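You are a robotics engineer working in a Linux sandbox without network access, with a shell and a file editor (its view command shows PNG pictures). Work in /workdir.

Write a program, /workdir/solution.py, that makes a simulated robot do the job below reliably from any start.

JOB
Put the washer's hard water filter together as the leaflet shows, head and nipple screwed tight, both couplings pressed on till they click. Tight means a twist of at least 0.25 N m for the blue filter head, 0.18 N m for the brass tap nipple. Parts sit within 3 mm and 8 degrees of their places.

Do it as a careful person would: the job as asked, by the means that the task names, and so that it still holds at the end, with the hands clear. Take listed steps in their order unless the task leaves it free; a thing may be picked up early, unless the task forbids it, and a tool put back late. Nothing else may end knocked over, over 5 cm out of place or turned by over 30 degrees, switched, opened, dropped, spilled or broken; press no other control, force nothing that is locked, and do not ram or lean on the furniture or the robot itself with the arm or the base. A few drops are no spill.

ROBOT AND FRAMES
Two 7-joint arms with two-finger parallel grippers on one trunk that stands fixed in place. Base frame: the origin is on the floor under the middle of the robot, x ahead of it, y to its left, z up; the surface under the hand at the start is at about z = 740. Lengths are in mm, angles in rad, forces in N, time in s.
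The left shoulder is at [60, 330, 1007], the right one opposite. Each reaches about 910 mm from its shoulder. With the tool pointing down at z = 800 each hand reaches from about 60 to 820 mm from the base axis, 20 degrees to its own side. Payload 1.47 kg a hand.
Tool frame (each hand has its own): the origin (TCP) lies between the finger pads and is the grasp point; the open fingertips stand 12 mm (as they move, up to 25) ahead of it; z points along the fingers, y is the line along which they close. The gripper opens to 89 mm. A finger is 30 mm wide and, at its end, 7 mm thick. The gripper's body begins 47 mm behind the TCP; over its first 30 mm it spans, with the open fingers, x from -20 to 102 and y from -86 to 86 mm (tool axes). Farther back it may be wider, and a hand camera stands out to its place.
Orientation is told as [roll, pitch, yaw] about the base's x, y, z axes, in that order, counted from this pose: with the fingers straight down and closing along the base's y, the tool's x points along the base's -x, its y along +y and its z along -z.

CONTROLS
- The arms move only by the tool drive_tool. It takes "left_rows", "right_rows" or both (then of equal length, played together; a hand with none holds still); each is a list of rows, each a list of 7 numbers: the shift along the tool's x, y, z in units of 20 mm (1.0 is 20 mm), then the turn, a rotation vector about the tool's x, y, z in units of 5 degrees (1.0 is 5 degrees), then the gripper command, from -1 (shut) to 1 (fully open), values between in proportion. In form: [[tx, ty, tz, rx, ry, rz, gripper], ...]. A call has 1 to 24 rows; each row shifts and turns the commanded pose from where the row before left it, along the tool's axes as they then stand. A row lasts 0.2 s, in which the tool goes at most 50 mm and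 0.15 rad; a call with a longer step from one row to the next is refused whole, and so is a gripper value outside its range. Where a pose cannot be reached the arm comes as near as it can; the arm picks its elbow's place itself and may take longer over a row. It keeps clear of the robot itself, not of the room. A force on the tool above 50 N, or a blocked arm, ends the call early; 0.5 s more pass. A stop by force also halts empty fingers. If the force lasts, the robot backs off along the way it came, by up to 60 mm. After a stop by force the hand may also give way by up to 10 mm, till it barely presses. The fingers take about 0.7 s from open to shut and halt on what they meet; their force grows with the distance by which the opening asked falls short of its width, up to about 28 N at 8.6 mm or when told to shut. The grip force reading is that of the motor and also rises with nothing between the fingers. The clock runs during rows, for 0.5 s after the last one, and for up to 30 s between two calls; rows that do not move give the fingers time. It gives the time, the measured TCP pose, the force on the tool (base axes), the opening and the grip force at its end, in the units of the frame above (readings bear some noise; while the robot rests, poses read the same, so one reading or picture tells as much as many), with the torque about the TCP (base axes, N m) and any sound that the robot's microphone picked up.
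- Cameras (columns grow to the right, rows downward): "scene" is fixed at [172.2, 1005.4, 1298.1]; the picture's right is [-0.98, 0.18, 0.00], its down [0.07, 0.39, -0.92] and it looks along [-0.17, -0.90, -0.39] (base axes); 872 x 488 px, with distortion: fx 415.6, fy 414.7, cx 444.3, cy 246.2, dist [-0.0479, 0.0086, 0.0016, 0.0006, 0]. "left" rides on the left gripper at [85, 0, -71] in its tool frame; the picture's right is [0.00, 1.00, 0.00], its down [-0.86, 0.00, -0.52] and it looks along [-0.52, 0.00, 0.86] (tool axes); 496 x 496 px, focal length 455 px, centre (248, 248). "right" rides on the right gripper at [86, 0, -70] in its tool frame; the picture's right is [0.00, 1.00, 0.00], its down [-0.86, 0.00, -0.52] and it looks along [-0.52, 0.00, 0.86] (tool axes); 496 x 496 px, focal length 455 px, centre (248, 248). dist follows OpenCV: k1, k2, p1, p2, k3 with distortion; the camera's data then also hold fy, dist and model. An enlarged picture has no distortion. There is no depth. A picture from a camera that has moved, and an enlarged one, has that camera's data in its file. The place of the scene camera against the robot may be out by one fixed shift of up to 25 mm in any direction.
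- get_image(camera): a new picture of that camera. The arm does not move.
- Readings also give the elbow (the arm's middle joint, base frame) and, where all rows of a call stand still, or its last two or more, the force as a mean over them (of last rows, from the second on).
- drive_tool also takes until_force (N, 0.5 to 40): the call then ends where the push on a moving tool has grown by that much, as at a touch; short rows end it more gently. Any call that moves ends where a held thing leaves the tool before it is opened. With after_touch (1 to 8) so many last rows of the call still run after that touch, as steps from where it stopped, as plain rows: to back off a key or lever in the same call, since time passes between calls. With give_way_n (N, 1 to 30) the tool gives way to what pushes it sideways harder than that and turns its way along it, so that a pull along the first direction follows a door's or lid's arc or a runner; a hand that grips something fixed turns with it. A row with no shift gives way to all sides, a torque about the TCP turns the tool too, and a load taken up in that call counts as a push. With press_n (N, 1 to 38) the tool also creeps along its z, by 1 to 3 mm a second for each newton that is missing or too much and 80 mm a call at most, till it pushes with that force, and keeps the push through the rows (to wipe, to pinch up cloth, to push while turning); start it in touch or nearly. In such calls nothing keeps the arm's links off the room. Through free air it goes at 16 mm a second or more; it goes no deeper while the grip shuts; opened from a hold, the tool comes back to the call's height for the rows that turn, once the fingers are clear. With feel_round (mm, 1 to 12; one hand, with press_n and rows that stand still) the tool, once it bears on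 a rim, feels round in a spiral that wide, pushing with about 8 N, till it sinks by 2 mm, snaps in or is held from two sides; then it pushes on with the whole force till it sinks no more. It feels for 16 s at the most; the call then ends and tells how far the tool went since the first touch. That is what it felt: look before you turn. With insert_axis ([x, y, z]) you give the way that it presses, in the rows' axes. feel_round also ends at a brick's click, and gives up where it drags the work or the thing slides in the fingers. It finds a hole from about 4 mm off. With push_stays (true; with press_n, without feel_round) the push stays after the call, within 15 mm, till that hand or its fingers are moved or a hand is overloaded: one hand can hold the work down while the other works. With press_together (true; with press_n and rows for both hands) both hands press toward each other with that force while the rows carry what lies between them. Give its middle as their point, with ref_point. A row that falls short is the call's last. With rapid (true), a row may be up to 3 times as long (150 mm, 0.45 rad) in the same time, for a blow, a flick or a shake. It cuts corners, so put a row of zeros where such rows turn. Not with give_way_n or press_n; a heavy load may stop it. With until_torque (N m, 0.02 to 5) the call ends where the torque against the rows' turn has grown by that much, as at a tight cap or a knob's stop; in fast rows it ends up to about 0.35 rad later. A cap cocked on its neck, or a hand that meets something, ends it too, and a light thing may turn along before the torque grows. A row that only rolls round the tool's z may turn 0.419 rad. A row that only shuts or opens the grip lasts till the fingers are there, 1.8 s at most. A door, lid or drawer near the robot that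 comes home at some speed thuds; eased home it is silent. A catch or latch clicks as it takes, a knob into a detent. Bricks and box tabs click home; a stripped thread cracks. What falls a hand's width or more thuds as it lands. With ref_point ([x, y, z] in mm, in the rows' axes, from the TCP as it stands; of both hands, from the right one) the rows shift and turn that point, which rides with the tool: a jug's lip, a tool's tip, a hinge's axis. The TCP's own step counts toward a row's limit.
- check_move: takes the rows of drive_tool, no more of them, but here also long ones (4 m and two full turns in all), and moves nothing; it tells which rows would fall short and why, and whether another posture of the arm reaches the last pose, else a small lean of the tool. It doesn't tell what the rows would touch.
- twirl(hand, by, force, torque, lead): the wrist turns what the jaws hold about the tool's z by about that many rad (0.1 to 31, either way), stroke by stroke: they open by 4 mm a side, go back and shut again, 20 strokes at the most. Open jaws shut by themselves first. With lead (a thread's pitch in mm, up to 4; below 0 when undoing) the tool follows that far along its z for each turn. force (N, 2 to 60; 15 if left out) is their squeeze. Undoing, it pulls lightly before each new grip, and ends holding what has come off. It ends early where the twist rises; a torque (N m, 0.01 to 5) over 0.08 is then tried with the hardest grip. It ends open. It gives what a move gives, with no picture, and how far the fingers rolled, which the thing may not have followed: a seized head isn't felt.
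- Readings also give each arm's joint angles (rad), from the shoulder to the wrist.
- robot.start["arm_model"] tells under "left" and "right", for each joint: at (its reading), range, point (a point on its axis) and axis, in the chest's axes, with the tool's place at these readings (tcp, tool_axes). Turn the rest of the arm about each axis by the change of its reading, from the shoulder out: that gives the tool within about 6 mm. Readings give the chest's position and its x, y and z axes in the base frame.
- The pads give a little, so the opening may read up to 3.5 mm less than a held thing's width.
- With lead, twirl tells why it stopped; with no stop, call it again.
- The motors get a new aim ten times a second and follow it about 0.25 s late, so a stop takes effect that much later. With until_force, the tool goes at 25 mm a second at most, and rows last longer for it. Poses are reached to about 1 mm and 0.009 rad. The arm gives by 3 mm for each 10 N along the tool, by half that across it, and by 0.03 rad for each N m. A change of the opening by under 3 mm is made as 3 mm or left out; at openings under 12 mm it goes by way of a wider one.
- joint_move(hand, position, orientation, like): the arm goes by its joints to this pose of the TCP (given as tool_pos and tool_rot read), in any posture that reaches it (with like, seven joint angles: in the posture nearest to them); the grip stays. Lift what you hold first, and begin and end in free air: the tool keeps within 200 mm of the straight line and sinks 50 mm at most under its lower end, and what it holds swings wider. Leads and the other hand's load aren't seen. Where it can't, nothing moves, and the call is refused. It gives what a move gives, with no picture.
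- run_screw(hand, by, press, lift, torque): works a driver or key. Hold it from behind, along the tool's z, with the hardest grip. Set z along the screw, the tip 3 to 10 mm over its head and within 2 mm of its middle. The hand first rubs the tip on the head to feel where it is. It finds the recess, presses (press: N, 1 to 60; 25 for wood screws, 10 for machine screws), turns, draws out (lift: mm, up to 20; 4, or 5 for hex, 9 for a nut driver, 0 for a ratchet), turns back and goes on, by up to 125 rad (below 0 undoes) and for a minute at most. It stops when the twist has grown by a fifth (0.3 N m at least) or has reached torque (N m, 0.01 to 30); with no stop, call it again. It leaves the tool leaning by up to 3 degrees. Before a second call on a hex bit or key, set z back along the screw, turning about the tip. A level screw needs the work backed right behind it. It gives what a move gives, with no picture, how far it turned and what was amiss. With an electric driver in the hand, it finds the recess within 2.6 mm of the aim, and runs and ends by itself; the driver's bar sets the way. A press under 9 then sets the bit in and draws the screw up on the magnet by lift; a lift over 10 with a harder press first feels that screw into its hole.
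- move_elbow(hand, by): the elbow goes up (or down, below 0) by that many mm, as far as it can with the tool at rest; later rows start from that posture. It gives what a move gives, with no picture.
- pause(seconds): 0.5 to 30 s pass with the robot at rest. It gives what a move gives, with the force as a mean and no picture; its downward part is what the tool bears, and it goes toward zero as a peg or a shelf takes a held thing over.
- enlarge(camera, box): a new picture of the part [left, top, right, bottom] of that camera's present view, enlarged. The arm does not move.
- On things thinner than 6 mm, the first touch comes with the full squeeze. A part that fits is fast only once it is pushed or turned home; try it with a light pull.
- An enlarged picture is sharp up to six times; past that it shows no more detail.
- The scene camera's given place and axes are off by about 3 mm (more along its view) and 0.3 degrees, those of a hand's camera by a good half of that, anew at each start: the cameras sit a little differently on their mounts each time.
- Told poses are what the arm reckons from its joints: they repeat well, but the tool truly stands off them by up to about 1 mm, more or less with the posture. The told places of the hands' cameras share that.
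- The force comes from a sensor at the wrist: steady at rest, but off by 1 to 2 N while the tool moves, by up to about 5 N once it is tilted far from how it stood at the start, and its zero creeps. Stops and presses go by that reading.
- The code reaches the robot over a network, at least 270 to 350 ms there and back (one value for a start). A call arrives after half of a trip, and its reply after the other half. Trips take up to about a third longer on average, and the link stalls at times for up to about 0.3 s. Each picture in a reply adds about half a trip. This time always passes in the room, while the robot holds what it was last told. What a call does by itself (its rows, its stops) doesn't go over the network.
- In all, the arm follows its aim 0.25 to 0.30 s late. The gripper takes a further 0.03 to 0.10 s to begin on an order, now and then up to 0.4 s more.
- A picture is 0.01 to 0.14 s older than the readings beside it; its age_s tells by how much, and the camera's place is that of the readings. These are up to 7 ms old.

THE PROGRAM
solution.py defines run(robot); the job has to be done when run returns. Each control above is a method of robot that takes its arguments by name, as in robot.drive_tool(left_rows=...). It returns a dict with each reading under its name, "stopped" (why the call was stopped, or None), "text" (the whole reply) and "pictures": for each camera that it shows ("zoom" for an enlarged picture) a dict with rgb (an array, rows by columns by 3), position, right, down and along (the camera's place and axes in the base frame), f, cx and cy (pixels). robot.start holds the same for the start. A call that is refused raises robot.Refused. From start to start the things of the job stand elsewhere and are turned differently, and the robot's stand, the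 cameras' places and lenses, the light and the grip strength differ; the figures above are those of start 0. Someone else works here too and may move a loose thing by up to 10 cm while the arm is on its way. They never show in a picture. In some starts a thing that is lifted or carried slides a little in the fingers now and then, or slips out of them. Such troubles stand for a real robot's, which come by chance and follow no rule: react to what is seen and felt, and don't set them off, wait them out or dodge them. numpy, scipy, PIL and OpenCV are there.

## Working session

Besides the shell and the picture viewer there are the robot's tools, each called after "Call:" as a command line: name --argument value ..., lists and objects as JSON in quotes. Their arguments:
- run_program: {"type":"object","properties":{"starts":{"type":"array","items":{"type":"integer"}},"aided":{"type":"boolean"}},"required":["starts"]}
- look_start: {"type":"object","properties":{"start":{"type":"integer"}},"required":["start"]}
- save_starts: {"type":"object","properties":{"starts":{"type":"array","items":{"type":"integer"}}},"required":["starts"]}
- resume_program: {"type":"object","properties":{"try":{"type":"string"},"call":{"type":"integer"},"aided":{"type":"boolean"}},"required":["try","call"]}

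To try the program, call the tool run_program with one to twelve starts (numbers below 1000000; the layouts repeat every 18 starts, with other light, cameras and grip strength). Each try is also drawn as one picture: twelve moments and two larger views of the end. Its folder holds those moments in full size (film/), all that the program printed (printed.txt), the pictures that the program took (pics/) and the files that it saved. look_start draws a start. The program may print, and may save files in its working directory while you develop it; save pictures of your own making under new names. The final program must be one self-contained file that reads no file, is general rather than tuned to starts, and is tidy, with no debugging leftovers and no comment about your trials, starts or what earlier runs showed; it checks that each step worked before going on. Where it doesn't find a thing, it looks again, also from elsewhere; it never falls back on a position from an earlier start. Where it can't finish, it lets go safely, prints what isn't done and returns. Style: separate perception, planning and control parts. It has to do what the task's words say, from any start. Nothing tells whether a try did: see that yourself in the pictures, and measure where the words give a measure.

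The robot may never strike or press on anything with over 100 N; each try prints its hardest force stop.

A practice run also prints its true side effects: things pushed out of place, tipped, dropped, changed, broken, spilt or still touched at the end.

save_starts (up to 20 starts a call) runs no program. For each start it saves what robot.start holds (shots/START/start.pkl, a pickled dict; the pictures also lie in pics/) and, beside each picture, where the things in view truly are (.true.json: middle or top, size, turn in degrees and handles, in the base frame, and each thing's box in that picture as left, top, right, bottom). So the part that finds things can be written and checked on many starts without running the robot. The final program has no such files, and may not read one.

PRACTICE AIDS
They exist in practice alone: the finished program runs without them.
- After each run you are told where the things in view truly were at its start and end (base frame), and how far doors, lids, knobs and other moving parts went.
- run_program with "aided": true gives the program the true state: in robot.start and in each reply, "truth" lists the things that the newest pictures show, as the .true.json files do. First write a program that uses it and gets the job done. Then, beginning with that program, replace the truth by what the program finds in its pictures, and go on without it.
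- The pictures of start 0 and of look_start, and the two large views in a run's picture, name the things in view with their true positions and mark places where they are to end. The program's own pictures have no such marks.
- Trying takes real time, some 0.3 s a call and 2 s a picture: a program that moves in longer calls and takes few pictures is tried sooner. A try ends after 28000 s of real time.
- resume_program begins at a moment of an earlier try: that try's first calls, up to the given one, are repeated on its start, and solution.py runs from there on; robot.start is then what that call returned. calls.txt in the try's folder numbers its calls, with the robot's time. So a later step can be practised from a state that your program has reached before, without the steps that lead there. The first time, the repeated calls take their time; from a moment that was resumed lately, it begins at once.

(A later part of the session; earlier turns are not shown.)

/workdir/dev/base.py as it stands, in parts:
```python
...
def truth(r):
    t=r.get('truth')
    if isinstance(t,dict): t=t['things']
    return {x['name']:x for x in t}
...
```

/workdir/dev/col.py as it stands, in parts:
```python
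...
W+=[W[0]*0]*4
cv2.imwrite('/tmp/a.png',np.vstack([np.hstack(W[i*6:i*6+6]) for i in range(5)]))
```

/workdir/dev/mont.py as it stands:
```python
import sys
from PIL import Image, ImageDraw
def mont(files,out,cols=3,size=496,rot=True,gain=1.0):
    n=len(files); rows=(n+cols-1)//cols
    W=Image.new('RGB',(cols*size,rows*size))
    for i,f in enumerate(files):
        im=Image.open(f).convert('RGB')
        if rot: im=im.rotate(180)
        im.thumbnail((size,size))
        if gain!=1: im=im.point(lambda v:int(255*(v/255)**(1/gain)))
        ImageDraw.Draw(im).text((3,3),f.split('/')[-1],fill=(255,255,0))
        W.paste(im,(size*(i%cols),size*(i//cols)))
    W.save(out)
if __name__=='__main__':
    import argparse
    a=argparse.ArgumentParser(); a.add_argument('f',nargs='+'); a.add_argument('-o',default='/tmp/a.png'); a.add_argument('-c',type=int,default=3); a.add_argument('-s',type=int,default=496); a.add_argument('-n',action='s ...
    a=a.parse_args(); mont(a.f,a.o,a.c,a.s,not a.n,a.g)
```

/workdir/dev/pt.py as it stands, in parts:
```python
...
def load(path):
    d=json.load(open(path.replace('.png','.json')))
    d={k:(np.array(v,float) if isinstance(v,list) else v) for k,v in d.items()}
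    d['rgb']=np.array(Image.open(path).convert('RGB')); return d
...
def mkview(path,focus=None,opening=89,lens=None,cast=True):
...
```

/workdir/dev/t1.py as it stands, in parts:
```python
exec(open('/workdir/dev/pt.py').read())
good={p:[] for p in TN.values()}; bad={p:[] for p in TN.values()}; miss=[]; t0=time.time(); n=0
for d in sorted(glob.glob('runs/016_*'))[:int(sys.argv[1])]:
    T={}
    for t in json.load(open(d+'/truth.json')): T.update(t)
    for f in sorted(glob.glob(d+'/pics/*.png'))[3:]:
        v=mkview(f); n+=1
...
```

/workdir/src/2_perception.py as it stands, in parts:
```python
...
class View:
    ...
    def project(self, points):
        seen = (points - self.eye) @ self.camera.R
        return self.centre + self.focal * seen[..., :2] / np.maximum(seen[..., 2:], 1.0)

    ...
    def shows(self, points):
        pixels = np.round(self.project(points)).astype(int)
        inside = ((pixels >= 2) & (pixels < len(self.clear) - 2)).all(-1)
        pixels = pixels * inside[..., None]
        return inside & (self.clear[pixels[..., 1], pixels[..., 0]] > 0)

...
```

View /tmp/b.png

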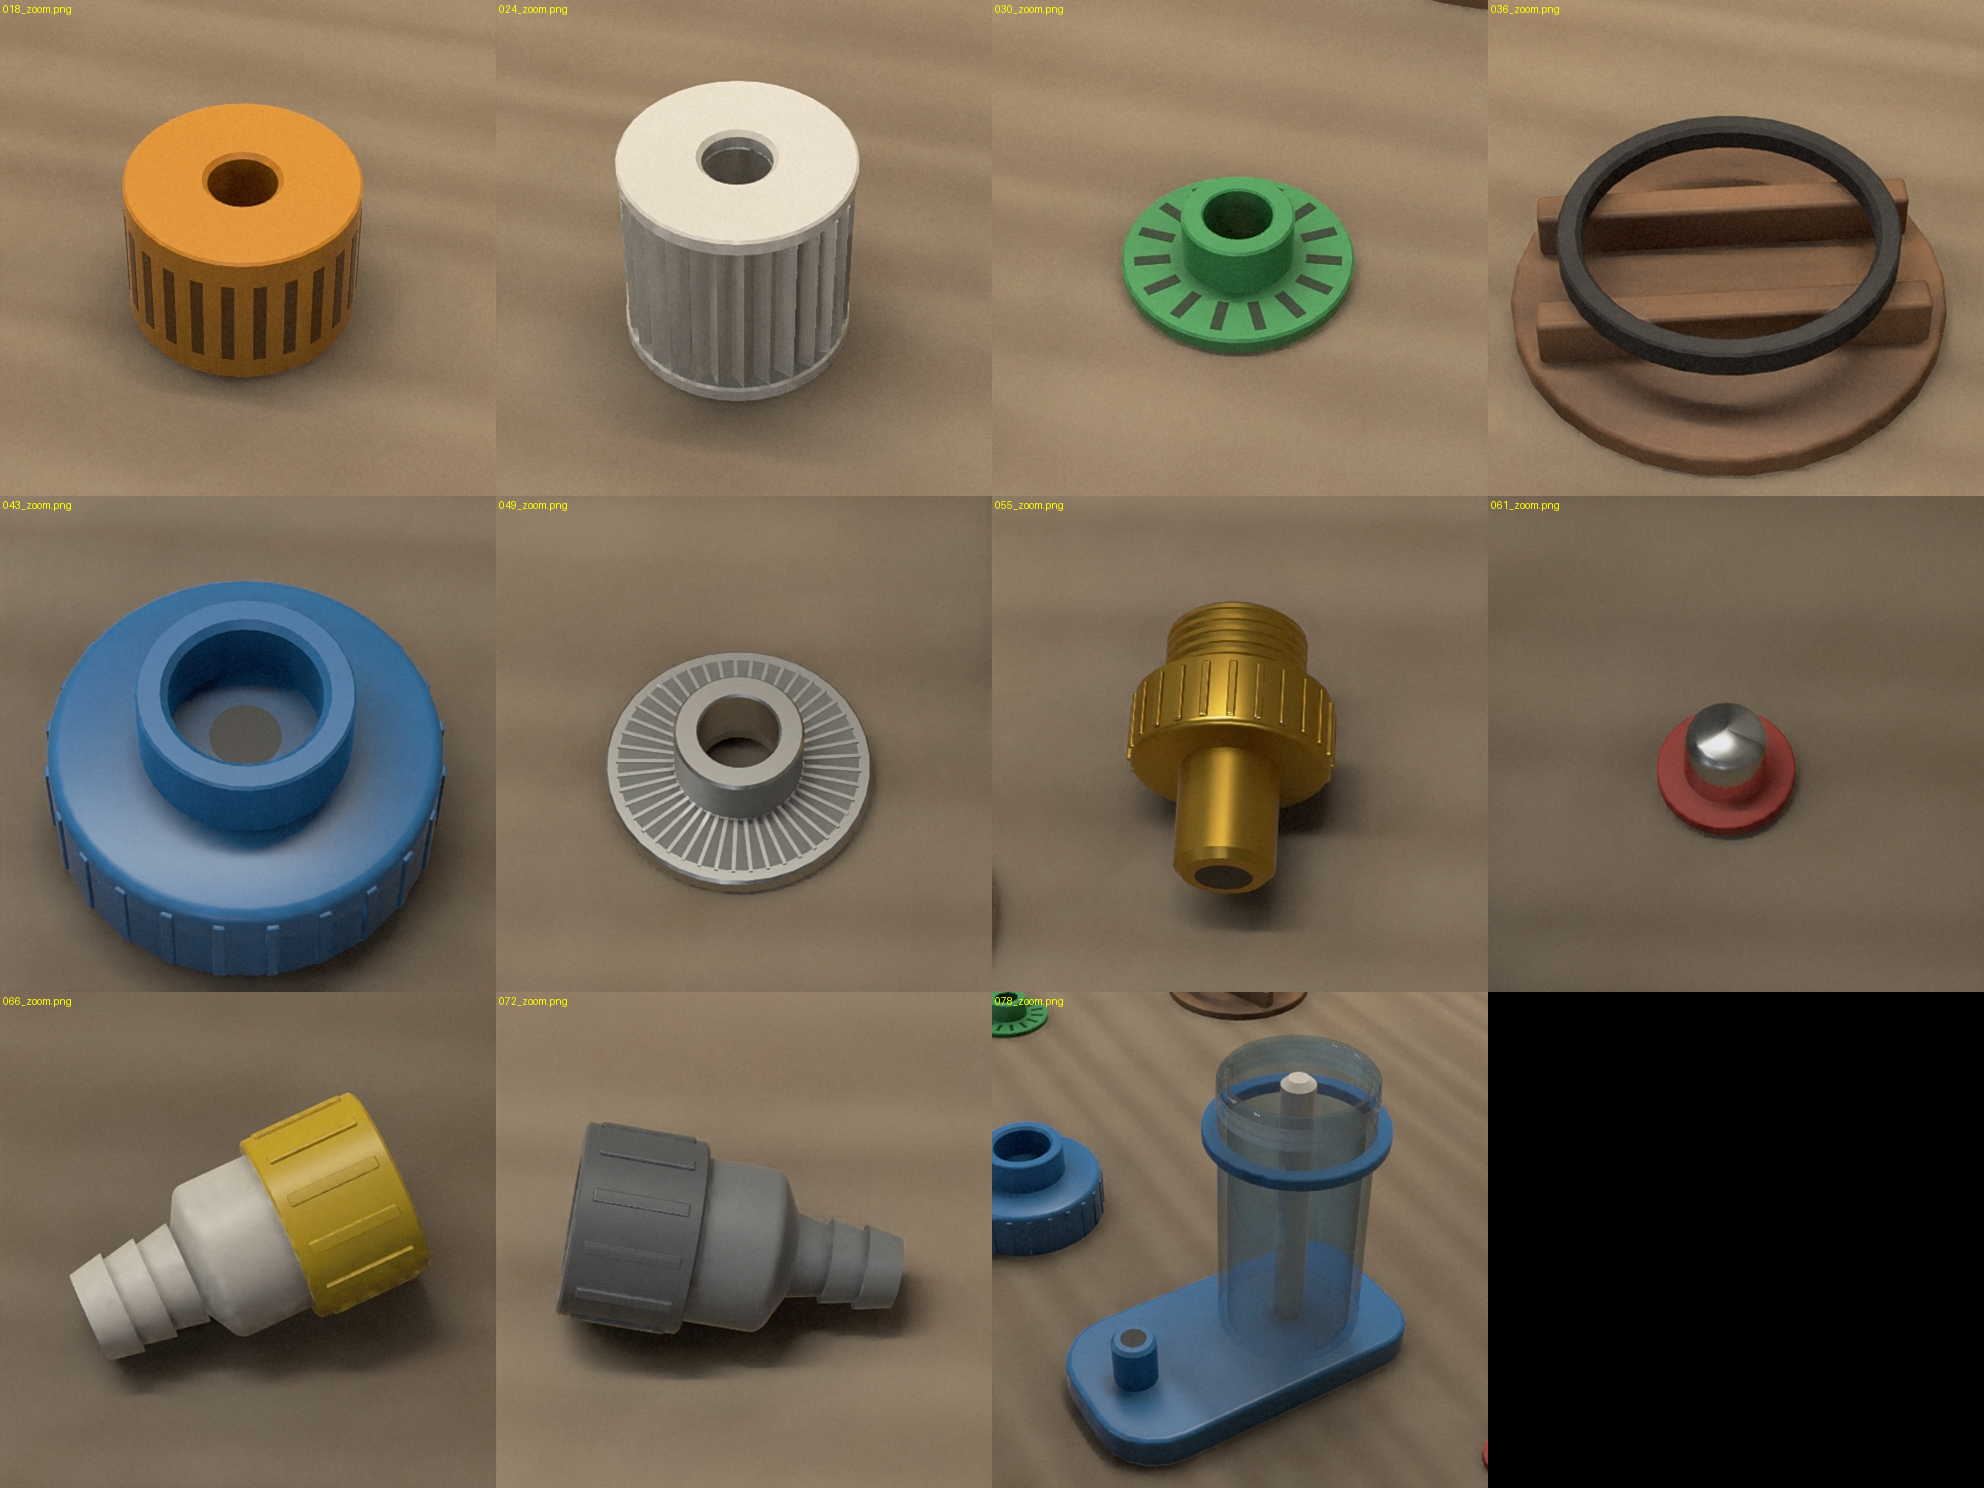

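```bash
cd /workdir && cat > dev/t2.py <<'EOF'
exec(open('/workdir/dev/pt.py').read())
W=[]
xs=np.arange(1000,100,-2.5); ys=np.arange(500,-750,-2.5)
G=np.stack(np.broadcast_arrays(xs[:,None],ys[None,:],740.),-1)
for d in sorted(glob.glob('runs/016_*')):
    T={}
    for t in json.load(open(d+'/truth.json')): T.update(t)
    im=np.zeros(G.shape); wt=np.zeros(G.shape[:2])
    for f in sorted(glob.glob(d+'/pics/*.png'))[3:]:
        v=mkview(f); uv=v.project(G).astype(np.float32); ok=v.shows(G)
        c=cv2.remap(v.rgb,uv[...,0],uv[...,1],cv2.INTER_LINEAR)
        im+=c*ok[...,None]; wt+=ok
    im=np.clip(im/np.maximum(wt,1)[...,None]*.9,0,255).astype(np.uint8)
    for y in (-500,-600,0,300): cv2.line(im,(int((500-y)/2.5),0),(int((500-y)/2.5),8),(255,255,0),1)
    for x in (200,300,800): cv2.line(im,(0,int((1000-x)/2.5)),(8,int((1000-x)/2.5)),(255,255,0),1)
    cv2.putText(im,d[-2:],(5,350),0,.6,(255,255,0),1)
    W.append(im)
Image.fromarray(np.vstack([np.hstack(W[i*4:i*4+4]) for i in range(3)])).save('/tmp/a.png')
EOF
python3 dev/t2.py
```

```text
(no output)
```

View /tmp/a.png

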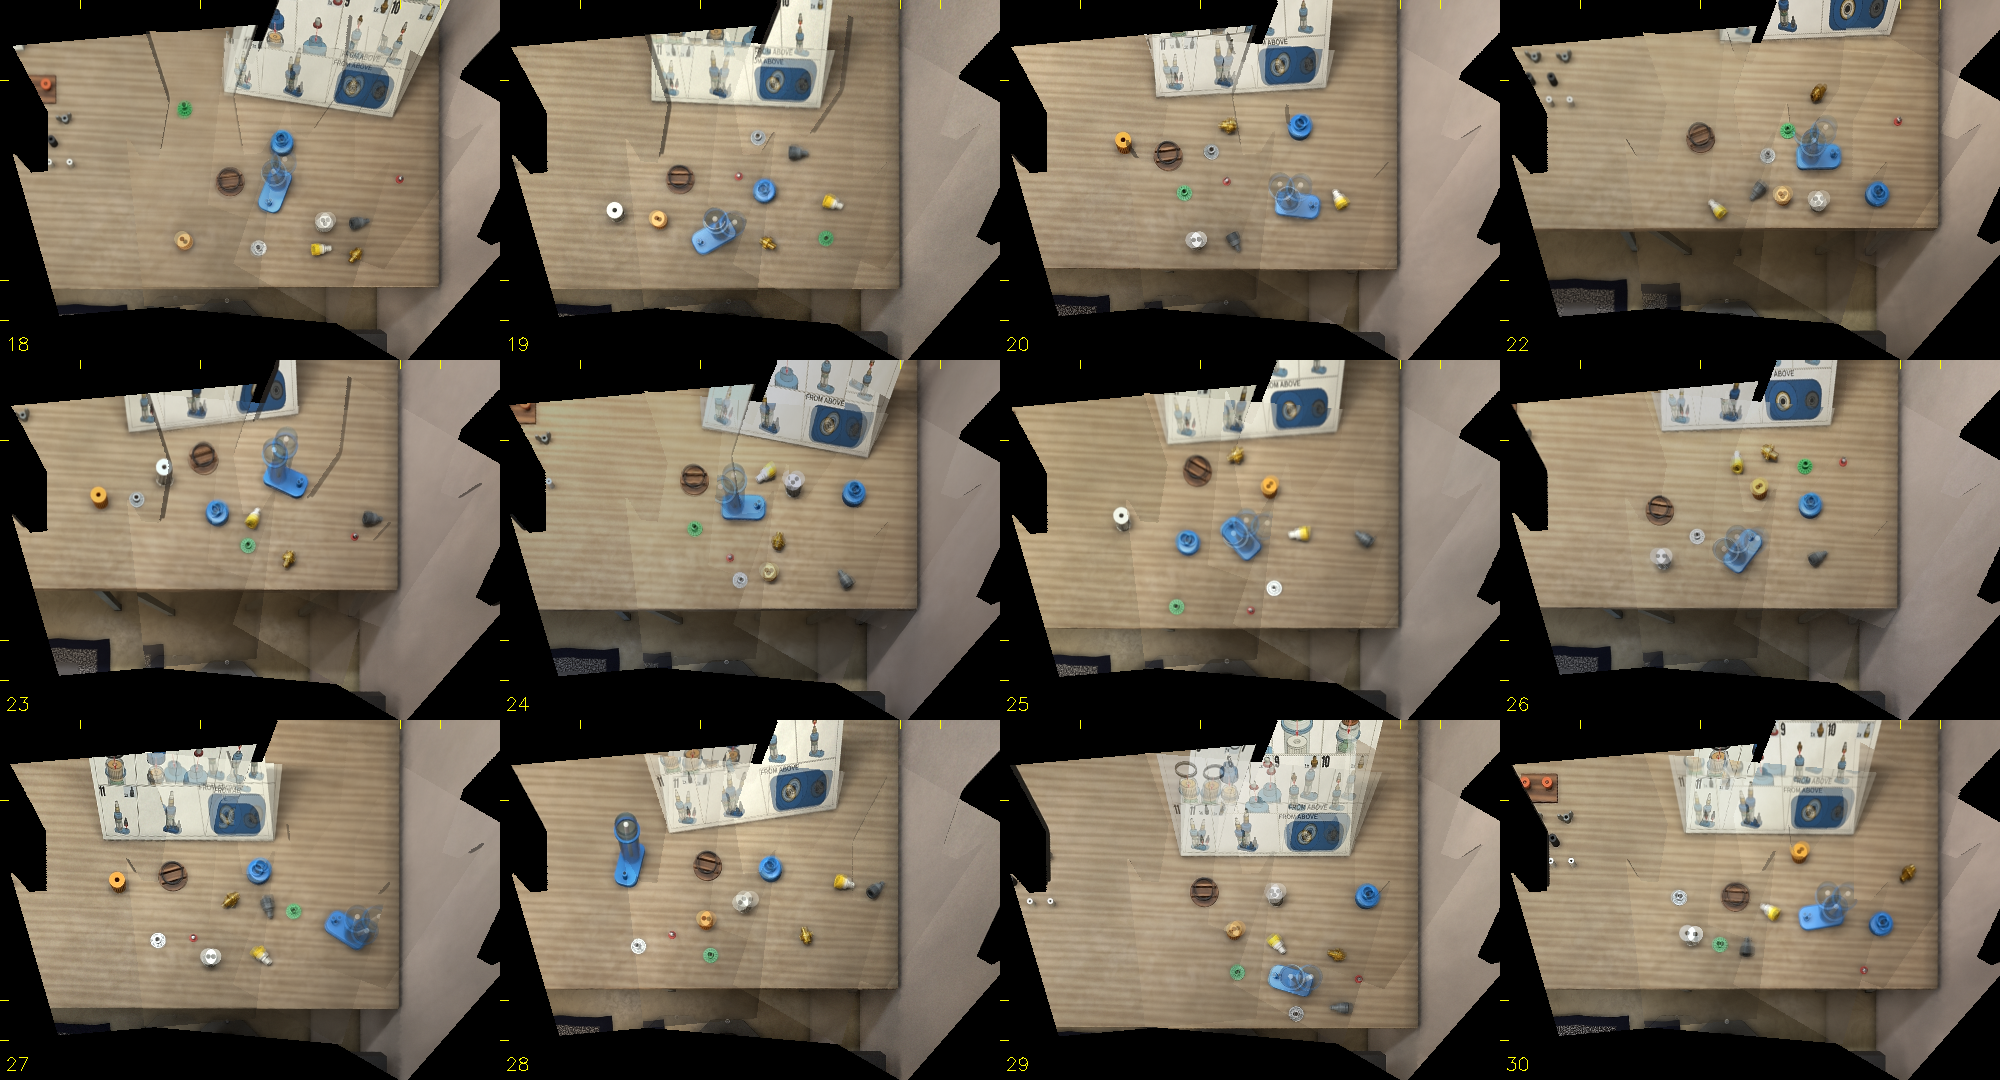

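```bash
cd /workdir && ls runs/010_start3/pics/*.png runs/009_start3/pics/*.png runs/008_start3/pics/*.png runs/014_start3/pics/*.png | sed 's/runs.//;s/_start3.pics//' | tr '\n' ' '; python3 dev/mont.py $(ls runs/010_start3/pics/*.png | tail -12) -c 4 -s 400
```

```text
008/117_right.png 008/119_right.png 008/124_right.png 008/126_right.png 008/128_right.png 008/130_right.png 008/142_right.png 008/145_right.png 008/148_right.png 008/151_right.png 009/120_right.png 009/123_right.png 009/132_right.png 009/134_right.png 009/139_right.png 009/147_right.png 009/149_right.png 009/151_right.png 009/154_right.png 010/120_right.png 010/122_right.png 010/124_right.png 010/127_right.png 010/131_right.png 010/133_right.png 010/136_right.png 010/138_right.png 014/140_right.png 014/152_right.png 014/162_right.png 014/169_right.png 014/176_right.png 014/186_right.png 014/196_right.png 014/207_right.png 014/214_right.png 014/228_right.png 014/232_right.png 
```

View /tmp/a.png

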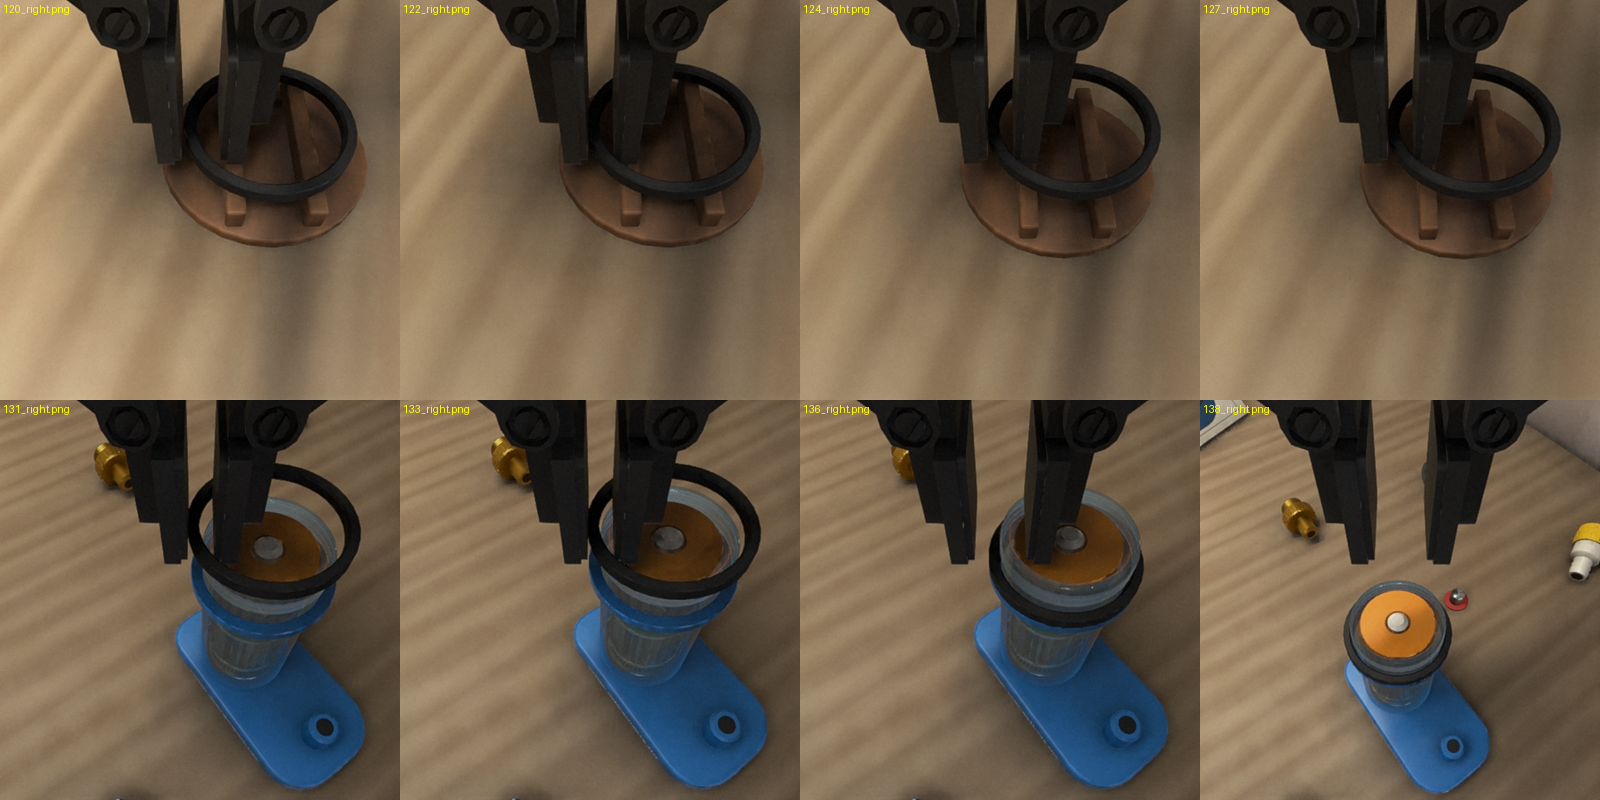

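```bash
cd /workdir && sed -n '/^def run/,$p' runs/014_start3/solution.py; grep -v '^   true\|^jm' runs/014_start3/printed.txt | cut -c1-330 | head -70
```

```text
def run(robot):
    ctx={'last':robot.start}
    L=Arm3(robot,'left',ctx);A=Arm3(robot,'right',ctx)
    ax=np.array([447.7,-190.6,0]); up=UP
    A.jm(ax+up*930,pose(0,0)); A.setgrip(75)
    A.go(ax+up*(815+tip(55)),step=20); A.setgrip(45); A.rep('bowl grip')
    A.by([0,0,12],step=6)
    new=np.array([500,-140,0.])
    A.go(new+up*A.cp[2],pose(-88,0),step=15,turn=.1)
    A.by([0,0,-16],step=2,until_force=3); A.rep('down'); A.setgrip(75)
    A.by([0,0,90])
    T=truth(A.snap(['bowl','ring']))
    ax,u=bowl_axis(T); ax=new
    A.jm([404,-81,900],pose(0,0)); A.go([404,-81,746+tip(55)],step=25); A.setgrip(40); A.rep('head grip')
    A.go([404,-81,900]); A.go(ax+up*900); A.go(ax+up*876,step=10); A.by([0,0,-14],step=2,until_force=3); A.rep('head on')
    A.setgrip(66)
    A.snap(['bowl','head'])
    hold(L,ax,u)
    T=truth(A.snap(['bowl','head']))
    ax=xy(T['blue filter head']['centre'])
    A.go(ax+up*A.cp[2],pose(0,0)); 
    screw(A,55,.22,3)
    for k in range(6):
        A.roll(np.radians(2),step=.2); r=robot.pause(seconds=.5); ctx['last']=r; A.rep('more')
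        if abs(r['right_wrist_torque'][2])>.45: break
    A.snap(['bowl','head'])
    A.setgrip(70); A.by([0,0,60]); A.snap(['bowl','head'])
bowl grip 163.7 [ 447.1 -190.6  837.2] [0.   0.   3.14] F [-0.9, -0.4, 0.2] T [-0.01, -0.04, -0.01] open 54.8 25.4 []
stopped stopped in row 8 (right hand): the force on the tool changed by as much as was asked; the commanded pose now lies on the row's line, as far along as the tool got
down 171.4 [ 500.3 -140.   837.4] [0.   0.   1.61] F [-0.3, 0.2, -2.3] T [-0.04, -0.05, 0.0] open 54.8 24.8 ["stopped in row 8 (right hand): the force on the tool changed by as much as was asked; the commanded pose now lies on the row's line, as far along as the tool got"]
head grip 180.3 [404.1 -81.2 767.4] [0.   0.   3.14] F [-0.4, 0.1, -0.2] T [-0.01, -0.04, 0.0] open 54.5 27.7 []
stopped stopped in row 6 (right hand): the force on the tool changed by as much as was asked; the commanded pose now lies on the row's line, as far along as the tool got
head on 186.5 [ 500.5 -140.6  869.5] [-0.    0.    3.14] F [-0.2, 0.0, 0.3] T [0.12, -0.06, 0.0] open 54.5 28.1 ["stopped in row 6 (right hand): the force on the tool changed by as much as was asked; the commanded pose now lies on the row's line, as far along as the tool got"]
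hold 198.8 [500.  -87.6 768. ] [ 0.   -0.52 -1.57] F [-1.0, 0.5, 0.3] T [0.09, -0.09, 0.05] open 58.0 28.2 []
stroke 204.7 [ 499.9 -141.   868.9] [0.   0.01 0.87] F [-0.9, -3.2, 2.6] T [-0.03, 0.03, 0.05] open 54.5 27.9 []
   L [-0.3, 0.6, 0.1] [0.22, -0.07, 0.05]
stroke 213.3 [ 499.9 -141.   868.2] [0.01 0.01 0.88] F [0.4, -0.8, 2.2] T [0.01, 0.02, 0.01] open 54.5 27.5 []
   L [-0.4, -0.7, 0.0] [0.25, -0.09, 0.03]
stroke 221.1 [ 499.4 -141.   867.1] [0.   0.01 0.87] F [-0.1, -2.6, 3.9] T [0.1, 0.21, 0.0] open 54.8 27.9 []
   L [-1.8, 0.3, 1.0] [0.3, -0.11, 0.04]
stroke 229.6 [ 499.7 -140.9  865.5] [0.01 0.01 0.88] F [-0.2, -1.6, 2.8] T [0.18, 0.15, 0.04] open 54.8 27.8 []
   L [-1.5, -0.4, 0.4] [0.24, -0.15, 0.06]
stroke 237.5 [ 499.9 -141.   864.2] [0.   0.01 0.88] F [-0.2, -0.4, 2.4] T [0.01, -0.01, -0.01] open 54.5 27.7 []
   L [-0.4, -0.8, 0.4] [0.3, -0.05, -0.03]
stroke 245.8 [ 499.9 -140.5  863. ] [0.01 0.   0.88] F [0.0, 0.3, 3.0] T [0.09, 0.18, 0.04] open 54.8 28.2 []
   L [-0.3, -2.0, -0.1] [0.23, -0.33, 0.01]
stroke 253.6 [ 499.8 -140.5  861.8] [0.   0.   0.88] F [0.0, -0.4, 2.7] T [0.01, 0.14, -0.03] open 54.8 27.7 []
   L [-0.4, -1.2, -0.1] [0.35, -0.24, 0.1]
stroke 261.9 [ 499.4 -141.   860.6] [0.   0.01 0.88] F [0.0, 0.0, 1.6] T [-0.08, -0.21, 0.03] open 54.8 27.9 []
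   L [-1.4, -0.6, 1.1] [0.33, -0.04, -0.03]
stopped stopped in row 6 (right hand): the torque grew by the amount asked; the commanded pose is now the measured one
stroke 268.5 [ 499.4 -140.8  859.9] [0.01 0.01 2.31] F [0.2, -0.7, 0.5] T [-0.14, -0.1, -0.12] open 54.8 27.4 ['stopped in row 6 (right hand): the torque grew by the amount asked; the commanded pose is now the measured one']
   L [-1.3, -1.9, 0.1] [0.34, -0.18, 0.14]
more 271.2 [ 499.3 -140.9  859.9] [0.01 0.   2.29] F [0.7, -0.6, 0.0] T [-0.02, -0.02, 0.1] open 54.8 28.3 []
more 273.6 [ 499.1 -141.   859.8] [0.01 0.   2.25] F [-0.4, -0.7, 0.2] T [0.0, -0.1, 0.13] open 54.8 27.7 []
more 275.9 [ 499.  -141.1  859.8] [0.01 0.   2.22] F [-0.4, -0.5, 0.1] T [-0.04, 0.01, 0.24] open 54.8 27.5 []
more 278.2 [ 498.9 -141.4  859.9] [0.01 0.   2.19] F [-0.1, -0.3, 0.1] T [0.02, -0.09, 0.36] open 54.8 28.0 []
more 280.5 [ 498.5 -140.5  860. ] [0.01 0.   2.15] F [-0.8, -0.8, 0.0] T [-0.02, -0.13, 0.35] open 54.5 27.4 []
more 282.8 [ 498.5 -140.7  860.1] [0.01 0.   2.12] F [-1.7, -0.4, 0.0] T [-0.04, -0.14, 0.45] open 54.5 28.0 []
```

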